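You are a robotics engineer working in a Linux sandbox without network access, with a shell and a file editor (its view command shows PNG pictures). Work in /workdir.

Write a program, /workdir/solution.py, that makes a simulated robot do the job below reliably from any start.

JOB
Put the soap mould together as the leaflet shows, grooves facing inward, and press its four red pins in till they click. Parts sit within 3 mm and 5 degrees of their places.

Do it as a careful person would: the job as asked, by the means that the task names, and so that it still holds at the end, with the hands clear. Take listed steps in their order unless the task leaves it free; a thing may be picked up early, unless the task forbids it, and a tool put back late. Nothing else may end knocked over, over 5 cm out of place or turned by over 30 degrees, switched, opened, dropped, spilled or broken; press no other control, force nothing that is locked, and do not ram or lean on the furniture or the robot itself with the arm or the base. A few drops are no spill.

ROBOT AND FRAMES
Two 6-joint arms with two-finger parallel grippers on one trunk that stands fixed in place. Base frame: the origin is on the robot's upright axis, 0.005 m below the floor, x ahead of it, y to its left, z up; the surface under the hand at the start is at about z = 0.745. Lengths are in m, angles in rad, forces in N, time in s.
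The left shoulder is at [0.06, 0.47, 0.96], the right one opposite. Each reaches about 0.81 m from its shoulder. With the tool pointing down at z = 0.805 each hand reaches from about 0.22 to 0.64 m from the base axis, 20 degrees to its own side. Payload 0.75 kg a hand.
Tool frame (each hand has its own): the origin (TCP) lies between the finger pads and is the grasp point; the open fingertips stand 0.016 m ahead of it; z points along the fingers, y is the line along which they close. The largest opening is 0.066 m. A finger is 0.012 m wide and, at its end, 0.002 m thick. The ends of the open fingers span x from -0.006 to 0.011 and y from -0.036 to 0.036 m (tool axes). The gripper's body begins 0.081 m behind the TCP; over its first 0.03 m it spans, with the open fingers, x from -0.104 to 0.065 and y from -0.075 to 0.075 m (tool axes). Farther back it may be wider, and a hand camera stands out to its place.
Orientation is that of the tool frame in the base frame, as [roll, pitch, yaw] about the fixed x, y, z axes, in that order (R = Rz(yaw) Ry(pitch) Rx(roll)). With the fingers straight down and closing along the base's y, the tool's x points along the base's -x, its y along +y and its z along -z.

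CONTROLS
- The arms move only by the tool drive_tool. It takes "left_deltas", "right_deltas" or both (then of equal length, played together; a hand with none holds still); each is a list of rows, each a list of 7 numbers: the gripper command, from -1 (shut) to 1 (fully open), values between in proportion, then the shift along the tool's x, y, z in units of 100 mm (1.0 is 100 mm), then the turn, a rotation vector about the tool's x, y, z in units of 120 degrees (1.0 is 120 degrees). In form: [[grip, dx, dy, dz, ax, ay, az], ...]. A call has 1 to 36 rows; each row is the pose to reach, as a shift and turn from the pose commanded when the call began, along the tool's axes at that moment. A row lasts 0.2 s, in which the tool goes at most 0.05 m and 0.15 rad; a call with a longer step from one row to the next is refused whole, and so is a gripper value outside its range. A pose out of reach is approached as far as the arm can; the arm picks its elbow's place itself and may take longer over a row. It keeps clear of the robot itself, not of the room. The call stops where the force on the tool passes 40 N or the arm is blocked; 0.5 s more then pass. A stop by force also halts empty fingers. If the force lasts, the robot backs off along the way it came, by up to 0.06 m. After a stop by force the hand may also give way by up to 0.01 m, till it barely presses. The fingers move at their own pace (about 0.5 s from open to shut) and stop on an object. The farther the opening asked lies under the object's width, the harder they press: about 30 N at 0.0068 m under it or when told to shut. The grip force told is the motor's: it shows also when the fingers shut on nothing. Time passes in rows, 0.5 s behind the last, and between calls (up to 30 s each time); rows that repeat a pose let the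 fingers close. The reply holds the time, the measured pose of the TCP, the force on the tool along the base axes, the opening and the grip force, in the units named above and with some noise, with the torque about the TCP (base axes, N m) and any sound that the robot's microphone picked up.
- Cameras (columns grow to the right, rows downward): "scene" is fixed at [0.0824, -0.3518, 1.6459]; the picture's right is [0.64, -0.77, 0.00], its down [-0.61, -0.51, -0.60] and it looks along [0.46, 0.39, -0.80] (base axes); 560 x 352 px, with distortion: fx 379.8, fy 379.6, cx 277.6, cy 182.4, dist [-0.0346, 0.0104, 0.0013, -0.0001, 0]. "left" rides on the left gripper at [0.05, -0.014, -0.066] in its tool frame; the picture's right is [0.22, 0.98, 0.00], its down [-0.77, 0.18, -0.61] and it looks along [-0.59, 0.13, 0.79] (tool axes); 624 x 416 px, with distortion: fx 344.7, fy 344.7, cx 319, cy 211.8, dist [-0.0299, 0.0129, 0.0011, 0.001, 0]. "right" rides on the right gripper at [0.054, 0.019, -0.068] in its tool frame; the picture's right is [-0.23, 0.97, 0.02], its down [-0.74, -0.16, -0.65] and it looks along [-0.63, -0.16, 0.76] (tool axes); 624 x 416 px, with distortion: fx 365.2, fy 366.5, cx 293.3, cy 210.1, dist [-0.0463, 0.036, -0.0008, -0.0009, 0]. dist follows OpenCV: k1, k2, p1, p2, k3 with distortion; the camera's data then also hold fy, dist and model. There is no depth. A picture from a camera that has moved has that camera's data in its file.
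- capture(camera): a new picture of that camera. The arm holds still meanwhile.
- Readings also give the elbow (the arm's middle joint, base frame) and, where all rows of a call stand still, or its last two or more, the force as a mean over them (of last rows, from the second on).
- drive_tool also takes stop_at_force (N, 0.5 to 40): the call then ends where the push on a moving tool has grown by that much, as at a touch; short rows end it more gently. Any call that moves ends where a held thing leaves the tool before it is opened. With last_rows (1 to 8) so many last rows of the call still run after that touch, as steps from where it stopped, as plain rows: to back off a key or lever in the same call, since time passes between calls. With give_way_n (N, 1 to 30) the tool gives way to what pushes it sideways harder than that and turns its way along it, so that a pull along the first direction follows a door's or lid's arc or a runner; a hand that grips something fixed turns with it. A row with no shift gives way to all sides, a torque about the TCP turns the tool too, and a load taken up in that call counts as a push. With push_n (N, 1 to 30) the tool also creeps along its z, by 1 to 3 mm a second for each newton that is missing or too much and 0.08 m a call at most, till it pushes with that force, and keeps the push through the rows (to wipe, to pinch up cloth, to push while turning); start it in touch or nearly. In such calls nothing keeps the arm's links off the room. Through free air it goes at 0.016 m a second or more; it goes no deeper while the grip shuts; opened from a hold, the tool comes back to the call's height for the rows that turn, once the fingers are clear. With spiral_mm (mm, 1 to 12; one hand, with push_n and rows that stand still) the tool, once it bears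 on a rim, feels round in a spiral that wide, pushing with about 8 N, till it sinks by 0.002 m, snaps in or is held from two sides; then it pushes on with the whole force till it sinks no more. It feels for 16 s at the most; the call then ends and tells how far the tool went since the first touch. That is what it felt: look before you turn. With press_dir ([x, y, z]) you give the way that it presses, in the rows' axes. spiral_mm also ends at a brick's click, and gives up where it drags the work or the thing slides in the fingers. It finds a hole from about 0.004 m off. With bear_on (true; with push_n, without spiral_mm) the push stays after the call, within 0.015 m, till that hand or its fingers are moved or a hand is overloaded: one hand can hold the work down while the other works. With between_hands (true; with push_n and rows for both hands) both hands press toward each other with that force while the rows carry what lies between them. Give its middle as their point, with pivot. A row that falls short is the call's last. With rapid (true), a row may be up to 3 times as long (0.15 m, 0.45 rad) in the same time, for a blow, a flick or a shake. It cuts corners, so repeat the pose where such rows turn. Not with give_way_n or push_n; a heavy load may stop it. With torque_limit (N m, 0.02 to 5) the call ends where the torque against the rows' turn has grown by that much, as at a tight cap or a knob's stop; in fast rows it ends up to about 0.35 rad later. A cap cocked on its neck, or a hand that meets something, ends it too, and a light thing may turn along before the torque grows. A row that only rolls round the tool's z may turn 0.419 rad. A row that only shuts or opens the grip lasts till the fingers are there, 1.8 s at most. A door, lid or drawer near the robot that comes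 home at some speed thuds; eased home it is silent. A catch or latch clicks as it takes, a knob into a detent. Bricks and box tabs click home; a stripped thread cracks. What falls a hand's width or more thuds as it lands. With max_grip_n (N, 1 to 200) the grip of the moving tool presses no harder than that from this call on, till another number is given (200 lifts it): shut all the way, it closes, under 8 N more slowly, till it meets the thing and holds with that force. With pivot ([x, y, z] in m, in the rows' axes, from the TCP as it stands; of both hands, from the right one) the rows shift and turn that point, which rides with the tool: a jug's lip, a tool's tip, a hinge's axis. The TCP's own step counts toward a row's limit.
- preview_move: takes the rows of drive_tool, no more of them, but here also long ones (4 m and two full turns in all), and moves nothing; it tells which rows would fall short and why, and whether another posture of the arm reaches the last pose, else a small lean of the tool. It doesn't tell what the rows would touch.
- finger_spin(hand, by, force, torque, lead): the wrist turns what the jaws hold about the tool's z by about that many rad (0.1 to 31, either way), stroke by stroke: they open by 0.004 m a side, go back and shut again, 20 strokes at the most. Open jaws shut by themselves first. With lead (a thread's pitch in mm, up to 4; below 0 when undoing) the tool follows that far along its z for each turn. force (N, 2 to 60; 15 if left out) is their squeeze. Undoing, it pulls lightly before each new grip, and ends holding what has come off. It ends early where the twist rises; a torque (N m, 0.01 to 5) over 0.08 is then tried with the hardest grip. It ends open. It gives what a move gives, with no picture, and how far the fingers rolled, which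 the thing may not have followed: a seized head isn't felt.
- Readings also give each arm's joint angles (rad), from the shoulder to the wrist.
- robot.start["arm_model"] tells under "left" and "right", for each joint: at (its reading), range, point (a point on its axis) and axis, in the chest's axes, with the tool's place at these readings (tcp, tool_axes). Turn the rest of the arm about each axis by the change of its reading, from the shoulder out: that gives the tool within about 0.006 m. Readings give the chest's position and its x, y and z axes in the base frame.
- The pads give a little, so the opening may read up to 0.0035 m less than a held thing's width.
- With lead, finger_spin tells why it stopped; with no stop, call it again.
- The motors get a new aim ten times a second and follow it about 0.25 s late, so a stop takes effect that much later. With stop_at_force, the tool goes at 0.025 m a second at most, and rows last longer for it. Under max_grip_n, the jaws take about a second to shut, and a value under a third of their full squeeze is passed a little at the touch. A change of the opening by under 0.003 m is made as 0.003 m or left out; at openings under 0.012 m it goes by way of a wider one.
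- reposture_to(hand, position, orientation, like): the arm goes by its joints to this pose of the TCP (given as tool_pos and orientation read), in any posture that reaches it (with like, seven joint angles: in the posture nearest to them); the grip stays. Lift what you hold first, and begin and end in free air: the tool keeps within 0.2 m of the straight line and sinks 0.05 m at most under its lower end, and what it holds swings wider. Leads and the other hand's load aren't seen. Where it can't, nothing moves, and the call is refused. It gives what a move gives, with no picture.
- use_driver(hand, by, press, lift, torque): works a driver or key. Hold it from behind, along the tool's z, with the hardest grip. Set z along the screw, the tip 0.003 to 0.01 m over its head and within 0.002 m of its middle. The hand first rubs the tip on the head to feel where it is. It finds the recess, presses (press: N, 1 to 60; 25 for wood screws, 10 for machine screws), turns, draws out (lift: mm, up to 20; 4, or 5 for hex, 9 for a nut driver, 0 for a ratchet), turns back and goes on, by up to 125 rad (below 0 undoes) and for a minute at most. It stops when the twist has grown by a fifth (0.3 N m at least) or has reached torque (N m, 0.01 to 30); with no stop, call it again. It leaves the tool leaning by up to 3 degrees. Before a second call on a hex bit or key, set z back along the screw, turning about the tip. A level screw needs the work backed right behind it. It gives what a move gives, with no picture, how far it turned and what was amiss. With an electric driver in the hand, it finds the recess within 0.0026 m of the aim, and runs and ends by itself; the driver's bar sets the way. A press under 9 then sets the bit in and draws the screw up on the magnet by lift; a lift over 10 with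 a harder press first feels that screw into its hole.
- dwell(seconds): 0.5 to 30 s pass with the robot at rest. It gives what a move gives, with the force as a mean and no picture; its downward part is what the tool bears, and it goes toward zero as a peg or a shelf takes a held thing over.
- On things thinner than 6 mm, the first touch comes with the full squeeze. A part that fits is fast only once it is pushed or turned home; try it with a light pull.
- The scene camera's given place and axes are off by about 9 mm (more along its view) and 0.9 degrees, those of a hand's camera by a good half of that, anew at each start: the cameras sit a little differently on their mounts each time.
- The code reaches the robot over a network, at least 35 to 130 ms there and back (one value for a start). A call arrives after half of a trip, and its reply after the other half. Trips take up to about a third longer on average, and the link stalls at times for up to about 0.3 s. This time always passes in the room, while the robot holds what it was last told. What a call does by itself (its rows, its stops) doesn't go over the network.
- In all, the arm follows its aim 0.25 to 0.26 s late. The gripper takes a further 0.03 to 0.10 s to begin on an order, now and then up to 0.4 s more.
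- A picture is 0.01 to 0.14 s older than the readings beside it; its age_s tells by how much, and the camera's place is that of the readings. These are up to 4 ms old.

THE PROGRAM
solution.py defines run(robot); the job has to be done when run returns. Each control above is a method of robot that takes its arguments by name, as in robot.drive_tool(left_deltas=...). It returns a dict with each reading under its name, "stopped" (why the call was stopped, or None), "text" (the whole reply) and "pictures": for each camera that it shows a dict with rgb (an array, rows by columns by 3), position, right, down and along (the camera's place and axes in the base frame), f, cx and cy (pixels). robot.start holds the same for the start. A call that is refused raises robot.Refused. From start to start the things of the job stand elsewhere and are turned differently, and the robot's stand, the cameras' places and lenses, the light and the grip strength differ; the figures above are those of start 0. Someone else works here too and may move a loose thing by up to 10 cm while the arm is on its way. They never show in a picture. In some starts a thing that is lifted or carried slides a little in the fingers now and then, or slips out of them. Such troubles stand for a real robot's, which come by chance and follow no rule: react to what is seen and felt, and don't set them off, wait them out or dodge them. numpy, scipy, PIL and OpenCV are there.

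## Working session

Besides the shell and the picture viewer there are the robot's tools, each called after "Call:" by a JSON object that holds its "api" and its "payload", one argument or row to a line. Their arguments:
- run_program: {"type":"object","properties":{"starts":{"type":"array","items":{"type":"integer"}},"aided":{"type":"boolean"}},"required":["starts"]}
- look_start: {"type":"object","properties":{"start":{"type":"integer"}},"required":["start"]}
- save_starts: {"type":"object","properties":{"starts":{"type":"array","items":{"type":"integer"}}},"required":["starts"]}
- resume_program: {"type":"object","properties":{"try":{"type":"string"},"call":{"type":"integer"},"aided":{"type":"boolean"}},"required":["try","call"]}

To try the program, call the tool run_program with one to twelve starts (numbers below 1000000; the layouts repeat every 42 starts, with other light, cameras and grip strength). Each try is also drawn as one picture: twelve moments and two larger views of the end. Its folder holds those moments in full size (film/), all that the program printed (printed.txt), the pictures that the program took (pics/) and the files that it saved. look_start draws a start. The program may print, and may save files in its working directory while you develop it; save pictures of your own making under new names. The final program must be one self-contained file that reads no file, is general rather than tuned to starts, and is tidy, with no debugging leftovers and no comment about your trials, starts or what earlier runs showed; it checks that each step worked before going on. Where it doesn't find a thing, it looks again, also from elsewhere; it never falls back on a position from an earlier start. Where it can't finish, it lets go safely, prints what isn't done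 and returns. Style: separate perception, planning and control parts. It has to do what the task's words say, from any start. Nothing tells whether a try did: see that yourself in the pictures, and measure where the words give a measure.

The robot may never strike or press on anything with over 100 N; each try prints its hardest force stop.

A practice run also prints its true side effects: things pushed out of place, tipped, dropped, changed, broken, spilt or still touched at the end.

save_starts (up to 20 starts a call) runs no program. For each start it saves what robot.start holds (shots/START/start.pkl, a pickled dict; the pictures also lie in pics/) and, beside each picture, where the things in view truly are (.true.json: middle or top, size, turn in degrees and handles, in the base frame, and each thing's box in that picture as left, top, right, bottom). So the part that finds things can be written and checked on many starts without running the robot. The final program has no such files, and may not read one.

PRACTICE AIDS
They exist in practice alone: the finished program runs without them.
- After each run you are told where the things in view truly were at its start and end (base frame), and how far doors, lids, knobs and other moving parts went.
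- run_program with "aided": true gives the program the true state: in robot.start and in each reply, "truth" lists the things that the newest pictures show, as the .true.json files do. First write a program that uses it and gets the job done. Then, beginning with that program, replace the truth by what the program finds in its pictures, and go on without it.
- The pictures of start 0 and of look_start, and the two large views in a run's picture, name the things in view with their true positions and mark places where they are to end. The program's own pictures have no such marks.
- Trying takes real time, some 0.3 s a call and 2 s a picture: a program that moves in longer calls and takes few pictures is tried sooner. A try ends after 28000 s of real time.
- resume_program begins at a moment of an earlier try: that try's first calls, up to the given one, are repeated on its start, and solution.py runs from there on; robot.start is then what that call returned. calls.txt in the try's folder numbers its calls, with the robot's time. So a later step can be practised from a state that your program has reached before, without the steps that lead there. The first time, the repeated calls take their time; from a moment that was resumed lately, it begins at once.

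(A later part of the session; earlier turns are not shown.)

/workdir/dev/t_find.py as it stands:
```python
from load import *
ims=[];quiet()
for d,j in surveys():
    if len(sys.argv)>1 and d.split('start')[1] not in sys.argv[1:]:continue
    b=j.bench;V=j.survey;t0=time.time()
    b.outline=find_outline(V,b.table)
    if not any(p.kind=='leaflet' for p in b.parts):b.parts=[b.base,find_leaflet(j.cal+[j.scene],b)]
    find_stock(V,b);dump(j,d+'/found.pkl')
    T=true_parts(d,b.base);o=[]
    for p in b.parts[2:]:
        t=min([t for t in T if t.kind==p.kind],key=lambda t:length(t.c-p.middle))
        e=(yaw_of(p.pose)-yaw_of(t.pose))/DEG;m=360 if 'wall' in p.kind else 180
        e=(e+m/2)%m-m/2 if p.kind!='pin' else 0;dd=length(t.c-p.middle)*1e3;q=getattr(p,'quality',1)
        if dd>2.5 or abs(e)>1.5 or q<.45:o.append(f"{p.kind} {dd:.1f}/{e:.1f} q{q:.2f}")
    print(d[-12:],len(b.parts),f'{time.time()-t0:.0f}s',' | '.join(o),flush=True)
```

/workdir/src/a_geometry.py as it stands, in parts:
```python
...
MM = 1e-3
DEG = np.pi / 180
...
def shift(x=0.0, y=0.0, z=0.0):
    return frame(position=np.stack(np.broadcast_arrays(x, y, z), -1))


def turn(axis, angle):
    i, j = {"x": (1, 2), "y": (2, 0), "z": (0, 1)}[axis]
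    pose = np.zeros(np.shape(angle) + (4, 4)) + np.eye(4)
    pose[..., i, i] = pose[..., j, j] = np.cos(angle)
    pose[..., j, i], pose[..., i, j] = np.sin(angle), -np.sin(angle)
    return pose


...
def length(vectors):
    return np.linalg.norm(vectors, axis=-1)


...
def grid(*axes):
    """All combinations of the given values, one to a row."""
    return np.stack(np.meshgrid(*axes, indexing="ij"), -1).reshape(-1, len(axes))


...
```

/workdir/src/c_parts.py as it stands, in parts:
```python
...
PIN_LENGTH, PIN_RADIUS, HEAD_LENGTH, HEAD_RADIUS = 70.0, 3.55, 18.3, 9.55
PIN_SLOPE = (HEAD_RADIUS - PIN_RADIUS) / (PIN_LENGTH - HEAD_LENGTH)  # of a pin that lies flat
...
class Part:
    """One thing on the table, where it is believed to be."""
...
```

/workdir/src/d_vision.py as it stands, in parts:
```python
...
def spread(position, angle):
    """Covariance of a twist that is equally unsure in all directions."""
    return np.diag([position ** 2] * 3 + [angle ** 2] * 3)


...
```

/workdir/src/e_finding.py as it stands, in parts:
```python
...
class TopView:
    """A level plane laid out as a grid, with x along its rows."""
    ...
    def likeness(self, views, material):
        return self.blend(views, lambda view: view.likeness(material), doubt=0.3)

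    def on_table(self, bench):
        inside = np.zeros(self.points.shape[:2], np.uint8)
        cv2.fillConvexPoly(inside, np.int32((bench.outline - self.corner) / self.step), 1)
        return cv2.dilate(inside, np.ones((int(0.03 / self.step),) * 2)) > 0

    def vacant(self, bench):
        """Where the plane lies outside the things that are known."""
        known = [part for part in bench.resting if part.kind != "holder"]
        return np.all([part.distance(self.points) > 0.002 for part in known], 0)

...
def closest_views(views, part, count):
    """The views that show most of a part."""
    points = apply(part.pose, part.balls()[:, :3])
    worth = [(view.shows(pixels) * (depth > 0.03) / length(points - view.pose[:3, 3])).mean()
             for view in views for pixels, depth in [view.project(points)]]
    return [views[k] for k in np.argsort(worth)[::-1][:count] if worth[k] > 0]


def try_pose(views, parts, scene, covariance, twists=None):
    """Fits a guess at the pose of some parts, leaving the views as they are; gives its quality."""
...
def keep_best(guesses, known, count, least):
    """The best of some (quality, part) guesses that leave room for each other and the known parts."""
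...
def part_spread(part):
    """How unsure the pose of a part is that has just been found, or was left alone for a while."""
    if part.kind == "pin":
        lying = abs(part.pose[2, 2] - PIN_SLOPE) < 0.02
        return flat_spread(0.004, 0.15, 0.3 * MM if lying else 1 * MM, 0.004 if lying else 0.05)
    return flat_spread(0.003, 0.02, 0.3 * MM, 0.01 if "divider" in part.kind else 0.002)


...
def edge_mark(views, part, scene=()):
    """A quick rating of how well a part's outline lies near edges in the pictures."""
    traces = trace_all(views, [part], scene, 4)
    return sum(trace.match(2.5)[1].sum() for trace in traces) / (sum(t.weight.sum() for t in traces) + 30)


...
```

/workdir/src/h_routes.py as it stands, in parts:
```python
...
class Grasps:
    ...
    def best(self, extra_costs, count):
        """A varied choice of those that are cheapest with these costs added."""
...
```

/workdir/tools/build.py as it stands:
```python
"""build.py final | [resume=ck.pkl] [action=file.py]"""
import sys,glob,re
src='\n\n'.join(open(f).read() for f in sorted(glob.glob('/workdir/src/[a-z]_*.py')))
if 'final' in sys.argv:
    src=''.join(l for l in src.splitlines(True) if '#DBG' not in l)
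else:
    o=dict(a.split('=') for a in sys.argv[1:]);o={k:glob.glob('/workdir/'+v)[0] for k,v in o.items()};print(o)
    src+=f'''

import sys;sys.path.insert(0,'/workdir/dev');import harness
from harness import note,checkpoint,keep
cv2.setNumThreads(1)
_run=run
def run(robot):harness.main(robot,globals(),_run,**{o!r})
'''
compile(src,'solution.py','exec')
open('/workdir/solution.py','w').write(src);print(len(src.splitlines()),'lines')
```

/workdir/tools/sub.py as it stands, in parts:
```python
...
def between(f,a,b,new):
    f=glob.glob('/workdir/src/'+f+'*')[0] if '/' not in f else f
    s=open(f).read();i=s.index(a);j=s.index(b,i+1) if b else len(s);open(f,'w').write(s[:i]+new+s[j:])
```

```bash
cd /workdir && export OPENBLAS_NUM_THREADS=1 && python - <<'EOF'
from tools.sub import sub,between
between('e_','def find_pins','def edge_mark','''def find_heads(views, bench, heights, count):
    """The reddest small spots at some heights over the table."""
    tops, heads = [TopView(bench.table + height, 0.004) for height in heights], []
    layers = [top.likeness(views, "red") for top in tops]
    redness = np.array([(cv2.GaussianBlur(layer, (0, 0), 1.3) - cv2.GaussianBlur(layer, (0, 0), 5))
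                        * top.vacant(bench) * top.on_table(bench) for top, layer in zip(tops, layers)])
    points = np.array([top.points for top in tops])
    while len(heads) < count and redness.max() > 0.2:
        heads.append(points.reshape(-1, 3)[redness.argmax()])
        apart = points - heads[-1]
        redness[length(apart[..., :2]) < 0.016 + 0.3 * np.abs(apart[..., 2])] = 0
    return heads


def guess_pins(views, bench, head, slopes):
    """(quality, pin) pairs for a head, with the shaft in the directions that fit best."""
    scale = bench.base.scale
    to_point = shift(z=(HEAD_LENGTH / 2 - PIN_LENGTH) * MM * scale)
    pins = [Part("pin", shift(*head) @ turn("z", yaw) @ turn("y", np.pi / 2 - slope) @ to_point, scale)
            for yaw, slope in grid(np.arange(0, 360, 8) * DEG, slopes)]
    near = closest_views(views, pins[0], 4)
    pins.sort(key=lambda pin: -edge_mark(near, pin))
    doubt = spread(0.003, 0.1) if len(slopes) > 1 else part_spread(pins[0])
    return [(try_pose(near, [pin], bench.parts, doubt) - 0.05 * (len(slopes) > 1), pin) for pin in pins[:3]]


def find_pins(views, bench, count):
    """Pins that lie flat on the table, or lean on something, or lie on it."""
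    guesses = []
    for head in find_heads(views, bench, [HEAD_RADIUS * MM * bench.base.scale], 2 * count):
        guesses += guess_pins(views, bench, head, [PIN_SLOPE])
    for head in find_heads(views, bench, np.arange(10, 80, 10) * MM, 2 * count):
        steepest = np.arcsin(min((head[2] - bench.table) / (PIN_LENGTH - HEAD_LENGTH / 2) / MM, 1))
        if steepest > 0.25:
            guesses += guess_pins(views, bench, head, np.linspace(0, steepest, int(steepest / 0.3) + 2))
    return keep_best(guesses, bench.resting, count, 0.3)


''')
EOF
python dev/t_find.py;  python tools/build.py
```

```text
/011_start10 18 9s 
/011_start11 18 10s short divider 2.6/-0.8 q0.65 | short divider 2.7/-0.8 q0.64 | holder 2.7/-0.8 q1.00
/011_start13 18 9s 
/011_start16 18 10s pin 3.9/0.0 q0.55
/011_start18 18 9s block 1.6/-0.2 q0.38
s/011_start2 18 8s 
s/011_start6 17 9s 
s/011_start9 18 9s 
s/012_start0 17 10s short wall 3.6/0.7 q0.75 | short wall 4.8/0.6 q0.68 | short divider 1.7/0.1 q0.39 | holder 4.7/-0.9 q1.00
/012_start12 18 8s 
s/012_start7 18 9s 
s/013_start1 18 9s short divider 2.5/0.3 q0.49
s/013_start3 18 9s long wall 2.6/0.9 q0.75 | long wall 3.4/0.0 q0.73 | short wall 4.0/0.9 q0.79 | short wall 3.0/0.9 q0.76 | short divider 2.7/0.1 q0.52 | short divider 1.8/0.0 q0.43
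{}
2361 lines
```

Call:
{"api": "run_program", "payload": {
  "starts": [1,2,7,10,11,12],
  "aided": true
}}

```text
start 1: the program ran to its end; ended at 439 s after 285 calls; force stops 0; side effects: none; picture: runs/014_start1/film.png
truly, at the start (base frame, m): long mould wall middle [0.505, 0.208, 0.758], turned -15.0 degrees; short mould wall middle [0.614, 0.272, 0.758], turned -8.0 degrees; long mould wall middle [0.537, 0.251, 0.758], turned -9.0 degrees; short mould wall middle [0.688, 0.397, 0.758], turned 97.0 degrees; long divider middle [0.504, -0.226, 0.764], turned -157.0 degrees; long divider middle [0.515, -0.252, 0.764], turned -157.0 degrees; short divider middle [0.526, -0.278, 0.764], turned -157.0 degrees; short divider middle [0.537, -0.304, 0.764], turned -157.0 degrees; short divider middle [0.549, -0.33, 0.764], turned -157.0 degrees; short divider middle [0.56, -0.356, 0.764], turned -157.0 degrees; locking pin middle [0.534, 0.355, 0.745], turned -13.0 degrees; locking pin middle [0.359, -0.139, 0.745], turned -168.0 degrees; locking pin middle [0.365, 0.128, 0.745], turned -149.0 degrees; locking pin middle [0.383, -0.221, 0.745], turned 139.0 degrees; pin block middle [0.368, 0.006, 0.753], turned -106.0 degrees; divider holder middle [0.532, -0.291, 0.747], turned -67.0 degrees
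truly, at the end (base frame, m): long mould wall middle [0.606, -0.006, 0.775], turned 84.0 degrees; short mould wall middle [0.615, 0.274, 0.758], turned -9.0 degrees; long mould wall middle [0.443, 0.009, 0.775], turned -97.0 degrees; short mould wall middle [0.536, 0.113, 0.775], turned 175.0 degrees; long divider middle [0.504, -0.226, 0.764], turned -157.0 degrees; long divider middle [0.515, -0.252, 0.764], turned -157.0 degrees; short divider middle [0.526, -0.278, 0.764], turned -157.0 degrees; short divider middle [0.537, -0.304, 0.764], turned -157.0 degrees; short divider middle [0.549, -0.33, 0.764], turned -157.0 degrees; short divider middle [0.56, -0.356, 0.764], turned -157.0 degrees; locking pin middle [0.534, 0.358, 0.745], turned 57.0 degrees; locking pin middle [0.359, -0.139, 0.745], turned -168.0 degrees; locking pin middle [0.365, 0.128, 0.745], turned -149.0 degrees; locking pin middle [0.383, -0.221, 0.745], turned 139.0 degrees; divider holder middle [0.532, -0.291, 0.747], turned -67.0 degrees
Setback: no way to put in a short wall
Setback: no way to put in a short wall

start 2: the program ran to its end; ended at 870 s after 738 calls; force stops 0; side effects: sm end0 is still touched; picture: runs/014_start2/film.png
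truly, at the start (base frame, m): long mould wall middle [0.409, 0.272, 0.768], turned 8.0 degrees; short mould wall middle [0.324, 0.483, 0.768], turned -148.0 degrees; long mould wall middle [0.416, 0.333, 0.768], turned -1.0 degrees; short mould wall middle [0.246, 0.247, 0.768], turned -80.0 degrees; long divider middle [0.591, -0.102, 0.775], turned 1.0 degrees; long divider middle [0.591, -0.131, 0.775], turned -179.0 degrees; short divider middle [0.592, -0.161, 0.775], turned -179.0 degrees; short divider middle [0.593, -0.19, 0.775], turned -179.0 degrees; short divider middle [0.593, -0.22, 0.775], turned -180.0 degrees; short divider middle [0.594, -0.249, 0.775], turned -179.0 degrees; locking pin middle [0.376, -0.151, 0.754], turned -87.0 degrees; locking pin middle [0.245, 0.094, 0.754], turned -140.0 degrees; locking pin middle [0.412, -0.169, 0.754], turned 76.0 degrees; locking pin middle [0.383, 0.238, 0.754], turned 74.0 degrees; pin block middle [0.299, 0.044, 0.764], turned -76.0 degrees; mould base middle [0.459, 0.083, 0.758], turned -76.0 degrees
truly, at the end (base frame, m): long mould wall middle [0.371, 0.059, 0.788], turned -78.0 degrees; short mould wall middle [0.477, -0.034, 0.794], turned 14.0 degrees; long mould wall middle [0.535, 0.1, 0.786], turned 102.0 degrees; short mould wall middle [0.429, 0.194, 0.786], turned -166.0 degrees; long divider middle [0.591, -0.102, 0.775], turned 1.0 degrees; long divider middle [0.591, -0.131, 0.775], turned -179.0 degrees; short divider middle [0.592, -0.161, 0.775], turned -179.0 degrees; short divider middle [0.593, -0.19, 0.775], turned -179.0 degrees; short divider middle [0.593, -0.22, 0.775], turned -180.0 degrees; short divider middle [0.594, -0.249, 0.775], turned -179.0 degrees; locking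 pin middle [0.376, -0.151, 0.754], turned -87.0 degrees; locking pin middle [0.245, 0.094, 0.754], turned -140.0 degrees; locking pin middle [0.412, -0.169, 0.754], turned 76.0 degrees; locking pin middle [0.383, 0.238, 0.754], turned 74.0 degrees; mould base middle [0.454, 0.077, 0.758], turned -78.0 degrees; pin block middle [0.299, 0.044, 0.764], turned -76.0 degrees
Setback: the short wall does not go in
Setback: the short wall does not go in

start 7: the program ran to its end; ended at 469 s after 330 calls; force stops 0; side effects: sm pin3 is still touched; picture: runs/014_start7/film.png
truly, at the start (base frame, m): long mould wall middle [0.485, 0.362, 0.77], turned -4.0 degrees; short mould wall middle [0.481, 0.254, 0.77], turned 14.0 degrees; long mould wall middle [0.485, 0.308, 0.77], turned 3.0 degrees; short mould wall middle [0.561, 0.524, 0.77], turned 76.0 degrees; long divider middle [0.536, -0.181, 0.776], turned 143.0 degrees; long divider middle [0.518, -0.205, 0.776], turned 143.0 degrees; short divider middle [0.5, -0.228, 0.776], turned 143.0 degrees; short divider middle [0.482, -0.252, 0.776], turned 143.0 degrees; short divider middle [0.465, -0.275, 0.776], turned 143.0 degrees; short divider middle [0.447, -0.299, 0.776], turned 143.0 degrees; locking pin middle [0.311, 0.294, 0.756], turned -72.0 degrees; locking pin middle [0.313, 0.195, 0.756], turned -162.0 degrees; locking pin middle [0.326, -0.039, 0.756], turned -70.0 degrees; locking pin middle [0.369, -0.183, 0.756], turned -138.0 degrees; pin block middle [0.313, 0.059, 0.765], turned -91.0 degrees; divider holder middle [0.491, -0.24, 0.758], turned -127.0 degrees
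truly, at the end (base frame, m): long mould wall middle [0.563, 0.055, 0.788], turned 89.0 degrees; short mould wall middle [0.48, 0.173, 0.788], turned 179.0 degrees; long mould wall middle [0.394, 0.057, 0.788], turned -91.0 degrees; short mould wall middle [0.476, -0.061, 0.788], turned -1.0 degrees; long divider middle [0.536, -0.181, 0.776], turned 143.0 degrees; long divider middle [0.518, -0.205, 0.776], turned 143.0 degrees; short divider middle [0.5, -0.228, 0.776], turned 143.0 degrees; short divider middle [0.482, -0.252, 0.776], turned 143.0 degrees; short divider middle [0.465, -0.275, 0.776], turned 143.0 degrees; short divider middle [0.447, -0.299, 0.776], turned 143.0 degrees; locking pin middle [0.311, 0.294, 0.756], turned -72.0 degrees; locking pin middle [0.313, 0.195, 0.756], turned -163.0 degrees; locking pin middle [0.326, -0.039, 0.756], turned -70.0 degrees; locking pin middle [0.393, -0.05, 0.875], turned -101.0 degrees; pin block middle [0.313, 0.059, 0.765], turned -91.0 degrees; mould base middle [0.478, 0.056, 0.76], turned -91.0 degrees
Setback: the pin cannot be made out in the right hand
Setback: the pin cannot be made out in the right hand

start 10: the program ran to its end; ended at 712 s after 615 calls; force stops 0; side effects: sm end0 is still touched; picture: runs/014_start10/film.png
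truly, at the start (base frame, m): long mould wall middle [0.418, 0.32, 0.771], turned 5.0 degrees; short mould wall middle [0.35, 0.467, 0.771], turned -177.0 degrees; long mould wall middle [0.364, 0.582, 0.771], turned 0.0 degrees; short mould wall middle [0.456, 0.412, 0.771], turned 36.0 degrees; long divider middle [0.474, -0.067, 0.778], turned -165.0 degrees; long divider middle [0.482, -0.096, 0.778], turned -165.0 degrees; short divider middle [0.489, -0.124, 0.778], turned -165.0 degrees; short divider middle [0.496, -0.152, 0.778], turned -165.0 degrees; short divider middle [0.504, -0.18, 0.778], turned -165.0 degrees; short divider middle [0.511, -0.208, 0.778], turned 15.0 degrees; locking pin middle [0.238, 0.296, 0.757], turned 56.0 degrees; locking pin middle [0.284, 0.202, 0.757], turned 142.0 degrees; locking pin middle [0.284, 0.26, 0.757], turned 68.0 degrees; locking pin middle [0.269, 0.362, 0.757], turned 167.0 degrees; divider holder middle [0.493, -0.138, 0.76], turned -75.0 degrees; pin block middle [0.287, 0.1, 0.766], turned -80.0 degrees
truly, at the end (base frame, m): long mould wall middle [0.365, 0.126, 0.789], turned -80.0 degrees; short mould wall middle [0.467, 0.027, 0.798], turned 10.0 degrees; long mould wall middle [0.529, 0.155, 0.789], turned 100.0 degrees; short mould wall middle [0.426, 0.254, 0.789], turned -170.0 degrees; long divider middle [0.474, -0.067, 0.778], turned -165.0 degrees; long divider middle [0.482, -0.096, 0.778], turned -165.0 degrees; short divider middle [0.489, -0.124, 0.778], turned -165.0 degrees; short divider middle [0.496, -0.152, 0.778], turned -165.0 degrees; short divider middle [0.504, -0.18, 0.778], turned -165.0 degrees; short divider middle [0.511, -0.208, 0.778], turned 15.0 degrees; locking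 pin middle [0.238, 0.296, 0.757], turned 56.0 degrees; locking pin middle [0.284, 0.202, 0.757], turned 142.0 degrees; locking pin middle [0.284, 0.26, 0.757], turned 68.0 degrees; locking pin middle [0.269, 0.362, 0.757], turned 167.0 degrees; mould base middle [0.449, 0.129, 0.761], turned -80.0 degrees; divider holder middle [0.493, -0.138, 0.76], turned -75.0 degrees
Setback: the long wall slipped out of the left hand
Setback: the short wall does not go in
Setback: the short wall does not go in

start 11: the program ran to its end; ended at 491 s after 395 calls; force stops 0; side effects: sm end0 is still touched; picture: runs/014_start11/film.png
truly, at the start (base frame, m): long mould wall middle [0.479, 0.363, 0.761], turned 1.0 degrees; short mould wall middle [0.43, 0.2, 0.761], turned -171.0 degrees; long mould wall middle [0.566, 0.457, 0.761], turned -176.0 degrees; short mould wall middle [0.486, 0.275, 0.761], turned 5.0 degrees; long divider middle [0.509, -0.2, 0.767], turned -167.0 degrees; long divider middle [0.515, -0.228, 0.767], turned -167.0 degrees; short divider middle [0.522, -0.256, 0.767], turned -167.0 degrees; short divider middle [0.528, -0.284, 0.767], turned -167.0 degrees; short divider middle [0.534, -0.311, 0.767], turned 13.0 degrees; short divider middle [0.54, -0.339, 0.767], turned -167.0 degrees; locking pin middle [0.367, 0.109, 0.747], turned -133.0 degrees; locking pin middle [0.334, -0.133, 0.747], turned 154.0 degrees; locking pin middle [0.312, -0.222, 0.747], turned 153.0 degrees; locking pin middle [0.37, -0.278, 0.747], turned 105.0 degrees; pin block middle [0.321, 0.012, 0.756], turned -89.0 degrees; mould base middle [0.544, 0.019, 0.751], turned -92.0 degrees
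truly, at the end (base frame, m): long mould wall middle [0.6, 0.024, 0.778], turned 98.0 degrees; short mould wall middle [0.503, 0.131, 0.849], turned -175.0 degrees; long mould wall middle [0.433, 0.005, 0.778], turned -85.0 degrees; short mould wall middle [0.486, 0.275, 0.761], turned 5.0 degrees; long divider middle [0.509, -0.2, 0.767], turned -167.0 degrees; long divider middle [0.515, -0.228, 0.767], turned -167.0 degrees; short divider middle [0.522, -0.256, 0.767], turned -167.0 degrees; short divider middle [0.528, -0.284, 0.767], turned -167.0 degrees; short divider middle [0.534, -0.311, 0.767], turned 13.0 degrees; short divider middle [0.54, -0.339, 0.767], turned -167.0 degrees; locking pin middle [0.367, 0.109, 0.747], turned -133.0 degrees; locking pin middle [0.334, -0.133, 0.747], turned 154.0 degrees; locking pin middle [0.312, -0.222, 0.747], turned 153.0 degrees; locking pin middle [0.37, -0.278, 0.747], turned 105.0 degrees; mould base middle [0.517, 0.013, 0.751], turned -84.0 degrees; pin block middle [0.321, 0.012, 0.756], turned -89.0 degrees
Setback: the short wall does not go in
Setback: the short wall has slid too far in the fingers

start 12: the program ran to its end; ended at 721 s after 590 calls; force stops 0; side effects: sm end1 is still touched; picture: runs/014_start12/film.png
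truly, at the start (base frame, m): long mould wall middle [0.5, 0.268, 0.76], turned -6.0 degrees; short mould wall middle [0.569, 0.393, 0.76], turned 166.0 degrees; long mould wall middle [0.501, 0.207, 0.76], turned -1.0 degrees; short mould wall middle [0.58, 0.308, 0.76], turned -12.0 degrees; long divider middle [0.372, -0.251, 0.766], turned 176.0 degrees; long divider middle [0.37, -0.279, 0.766], turned 176.0 degrees; short divider middle [0.368, -0.307, 0.766], turned 176.0 degrees; short divider middle [0.366, -0.335, 0.766], turned 176.0 degrees; short divider middle [0.364, -0.363, 0.766], turned 176.0 degrees; short divider middle [0.362, -0.391, 0.766], turned 176.0 degrees; locking pin middle [0.209, -0.046, 0.747], turned -24.0 degrees; locking pin middle [0.456, 0.16, 0.747], turned 140.0 degrees; locking pin middle [0.252, -0.126, 0.746], turned -113.0 degrees; locking pin middle [0.237, -0.192, 0.747], turned -42.0 degrees; pin block middle [0.269, 0.026, 0.755], turned -95.0 degrees; mould base middle [0.428, -0.024, 0.75], turned -103.0 degrees
truly, at the end (base frame, m): long mould wall middle [0.508, -0.042, 0.777], turned 77.0 degrees; short mould wall middle [0.455, 0.088, 0.777], turned 164.0 degrees; long mould wall middle [0.353, 0.002, 0.777], turned -103.0 degrees; short mould wall middle [0.411, -0.13, 0.809], turned -16.0 degrees; long divider middle [0.372, -0.251, 0.766], turned 176.0 degrees; long divider middle [0.37, -0.279, 0.766], turned 176.0 degrees; short divider middle [0.368, -0.307, 0.766], turned 176.0 degrees; short divider middle [0.366, -0.335, 0.766], turned 176.0 degrees; short divider middle [0.364, -0.363, 0.766], turned 176.0 degrees; short divider middle [0.362, -0.391, 0.766], turned 176.0 degrees; locking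 pin middle [0.209, -0.046, 0.747], turned -24.0 degrees; locking pin middle [0.454, 0.159, 0.747], turned -150.0 degrees; locking pin middle [0.252, -0.126, 0.746], turned -113.0 degrees; locking pin middle [0.237, -0.192, 0.747], turned -42.0 degrees; mould base middle [0.429, -0.024, 0.75], turned -103.0 degrees; soap mould leaflet middle [0.651, -0.097, 0.878], turned -103.0 degrees
Setback: the short wall does not go in
Setback: the short wall does not go in
```

```bash
cd /workdir && ls && wc -l src/* && ls runs | tail -20
```

```text
dev
pics
runs
shots
solution.py
src
start0
tmp
tools
   112 src/a_geometry.py
   122 src/b_robot.py
   299 src/c_parts.py
   288 src/d_vision.py
   323 src/e_finding.py
   130 src/f_tracking.py
   158 src/g_planning.py
   325 src/h_routes.py
   171 src/i_driver.py
   262 src/j_skills.py
   144 src/k_job.py
  2334 total
011_start14
011_start16
011_start18
011_start2
011_start3
011_start5
011_start6
011_start7
011_start9
012_start0
012_start12
012_start7
013_start1
013_start3
014_start1
014_start10
014_start11
014_start12
014_start2
014_start7
```

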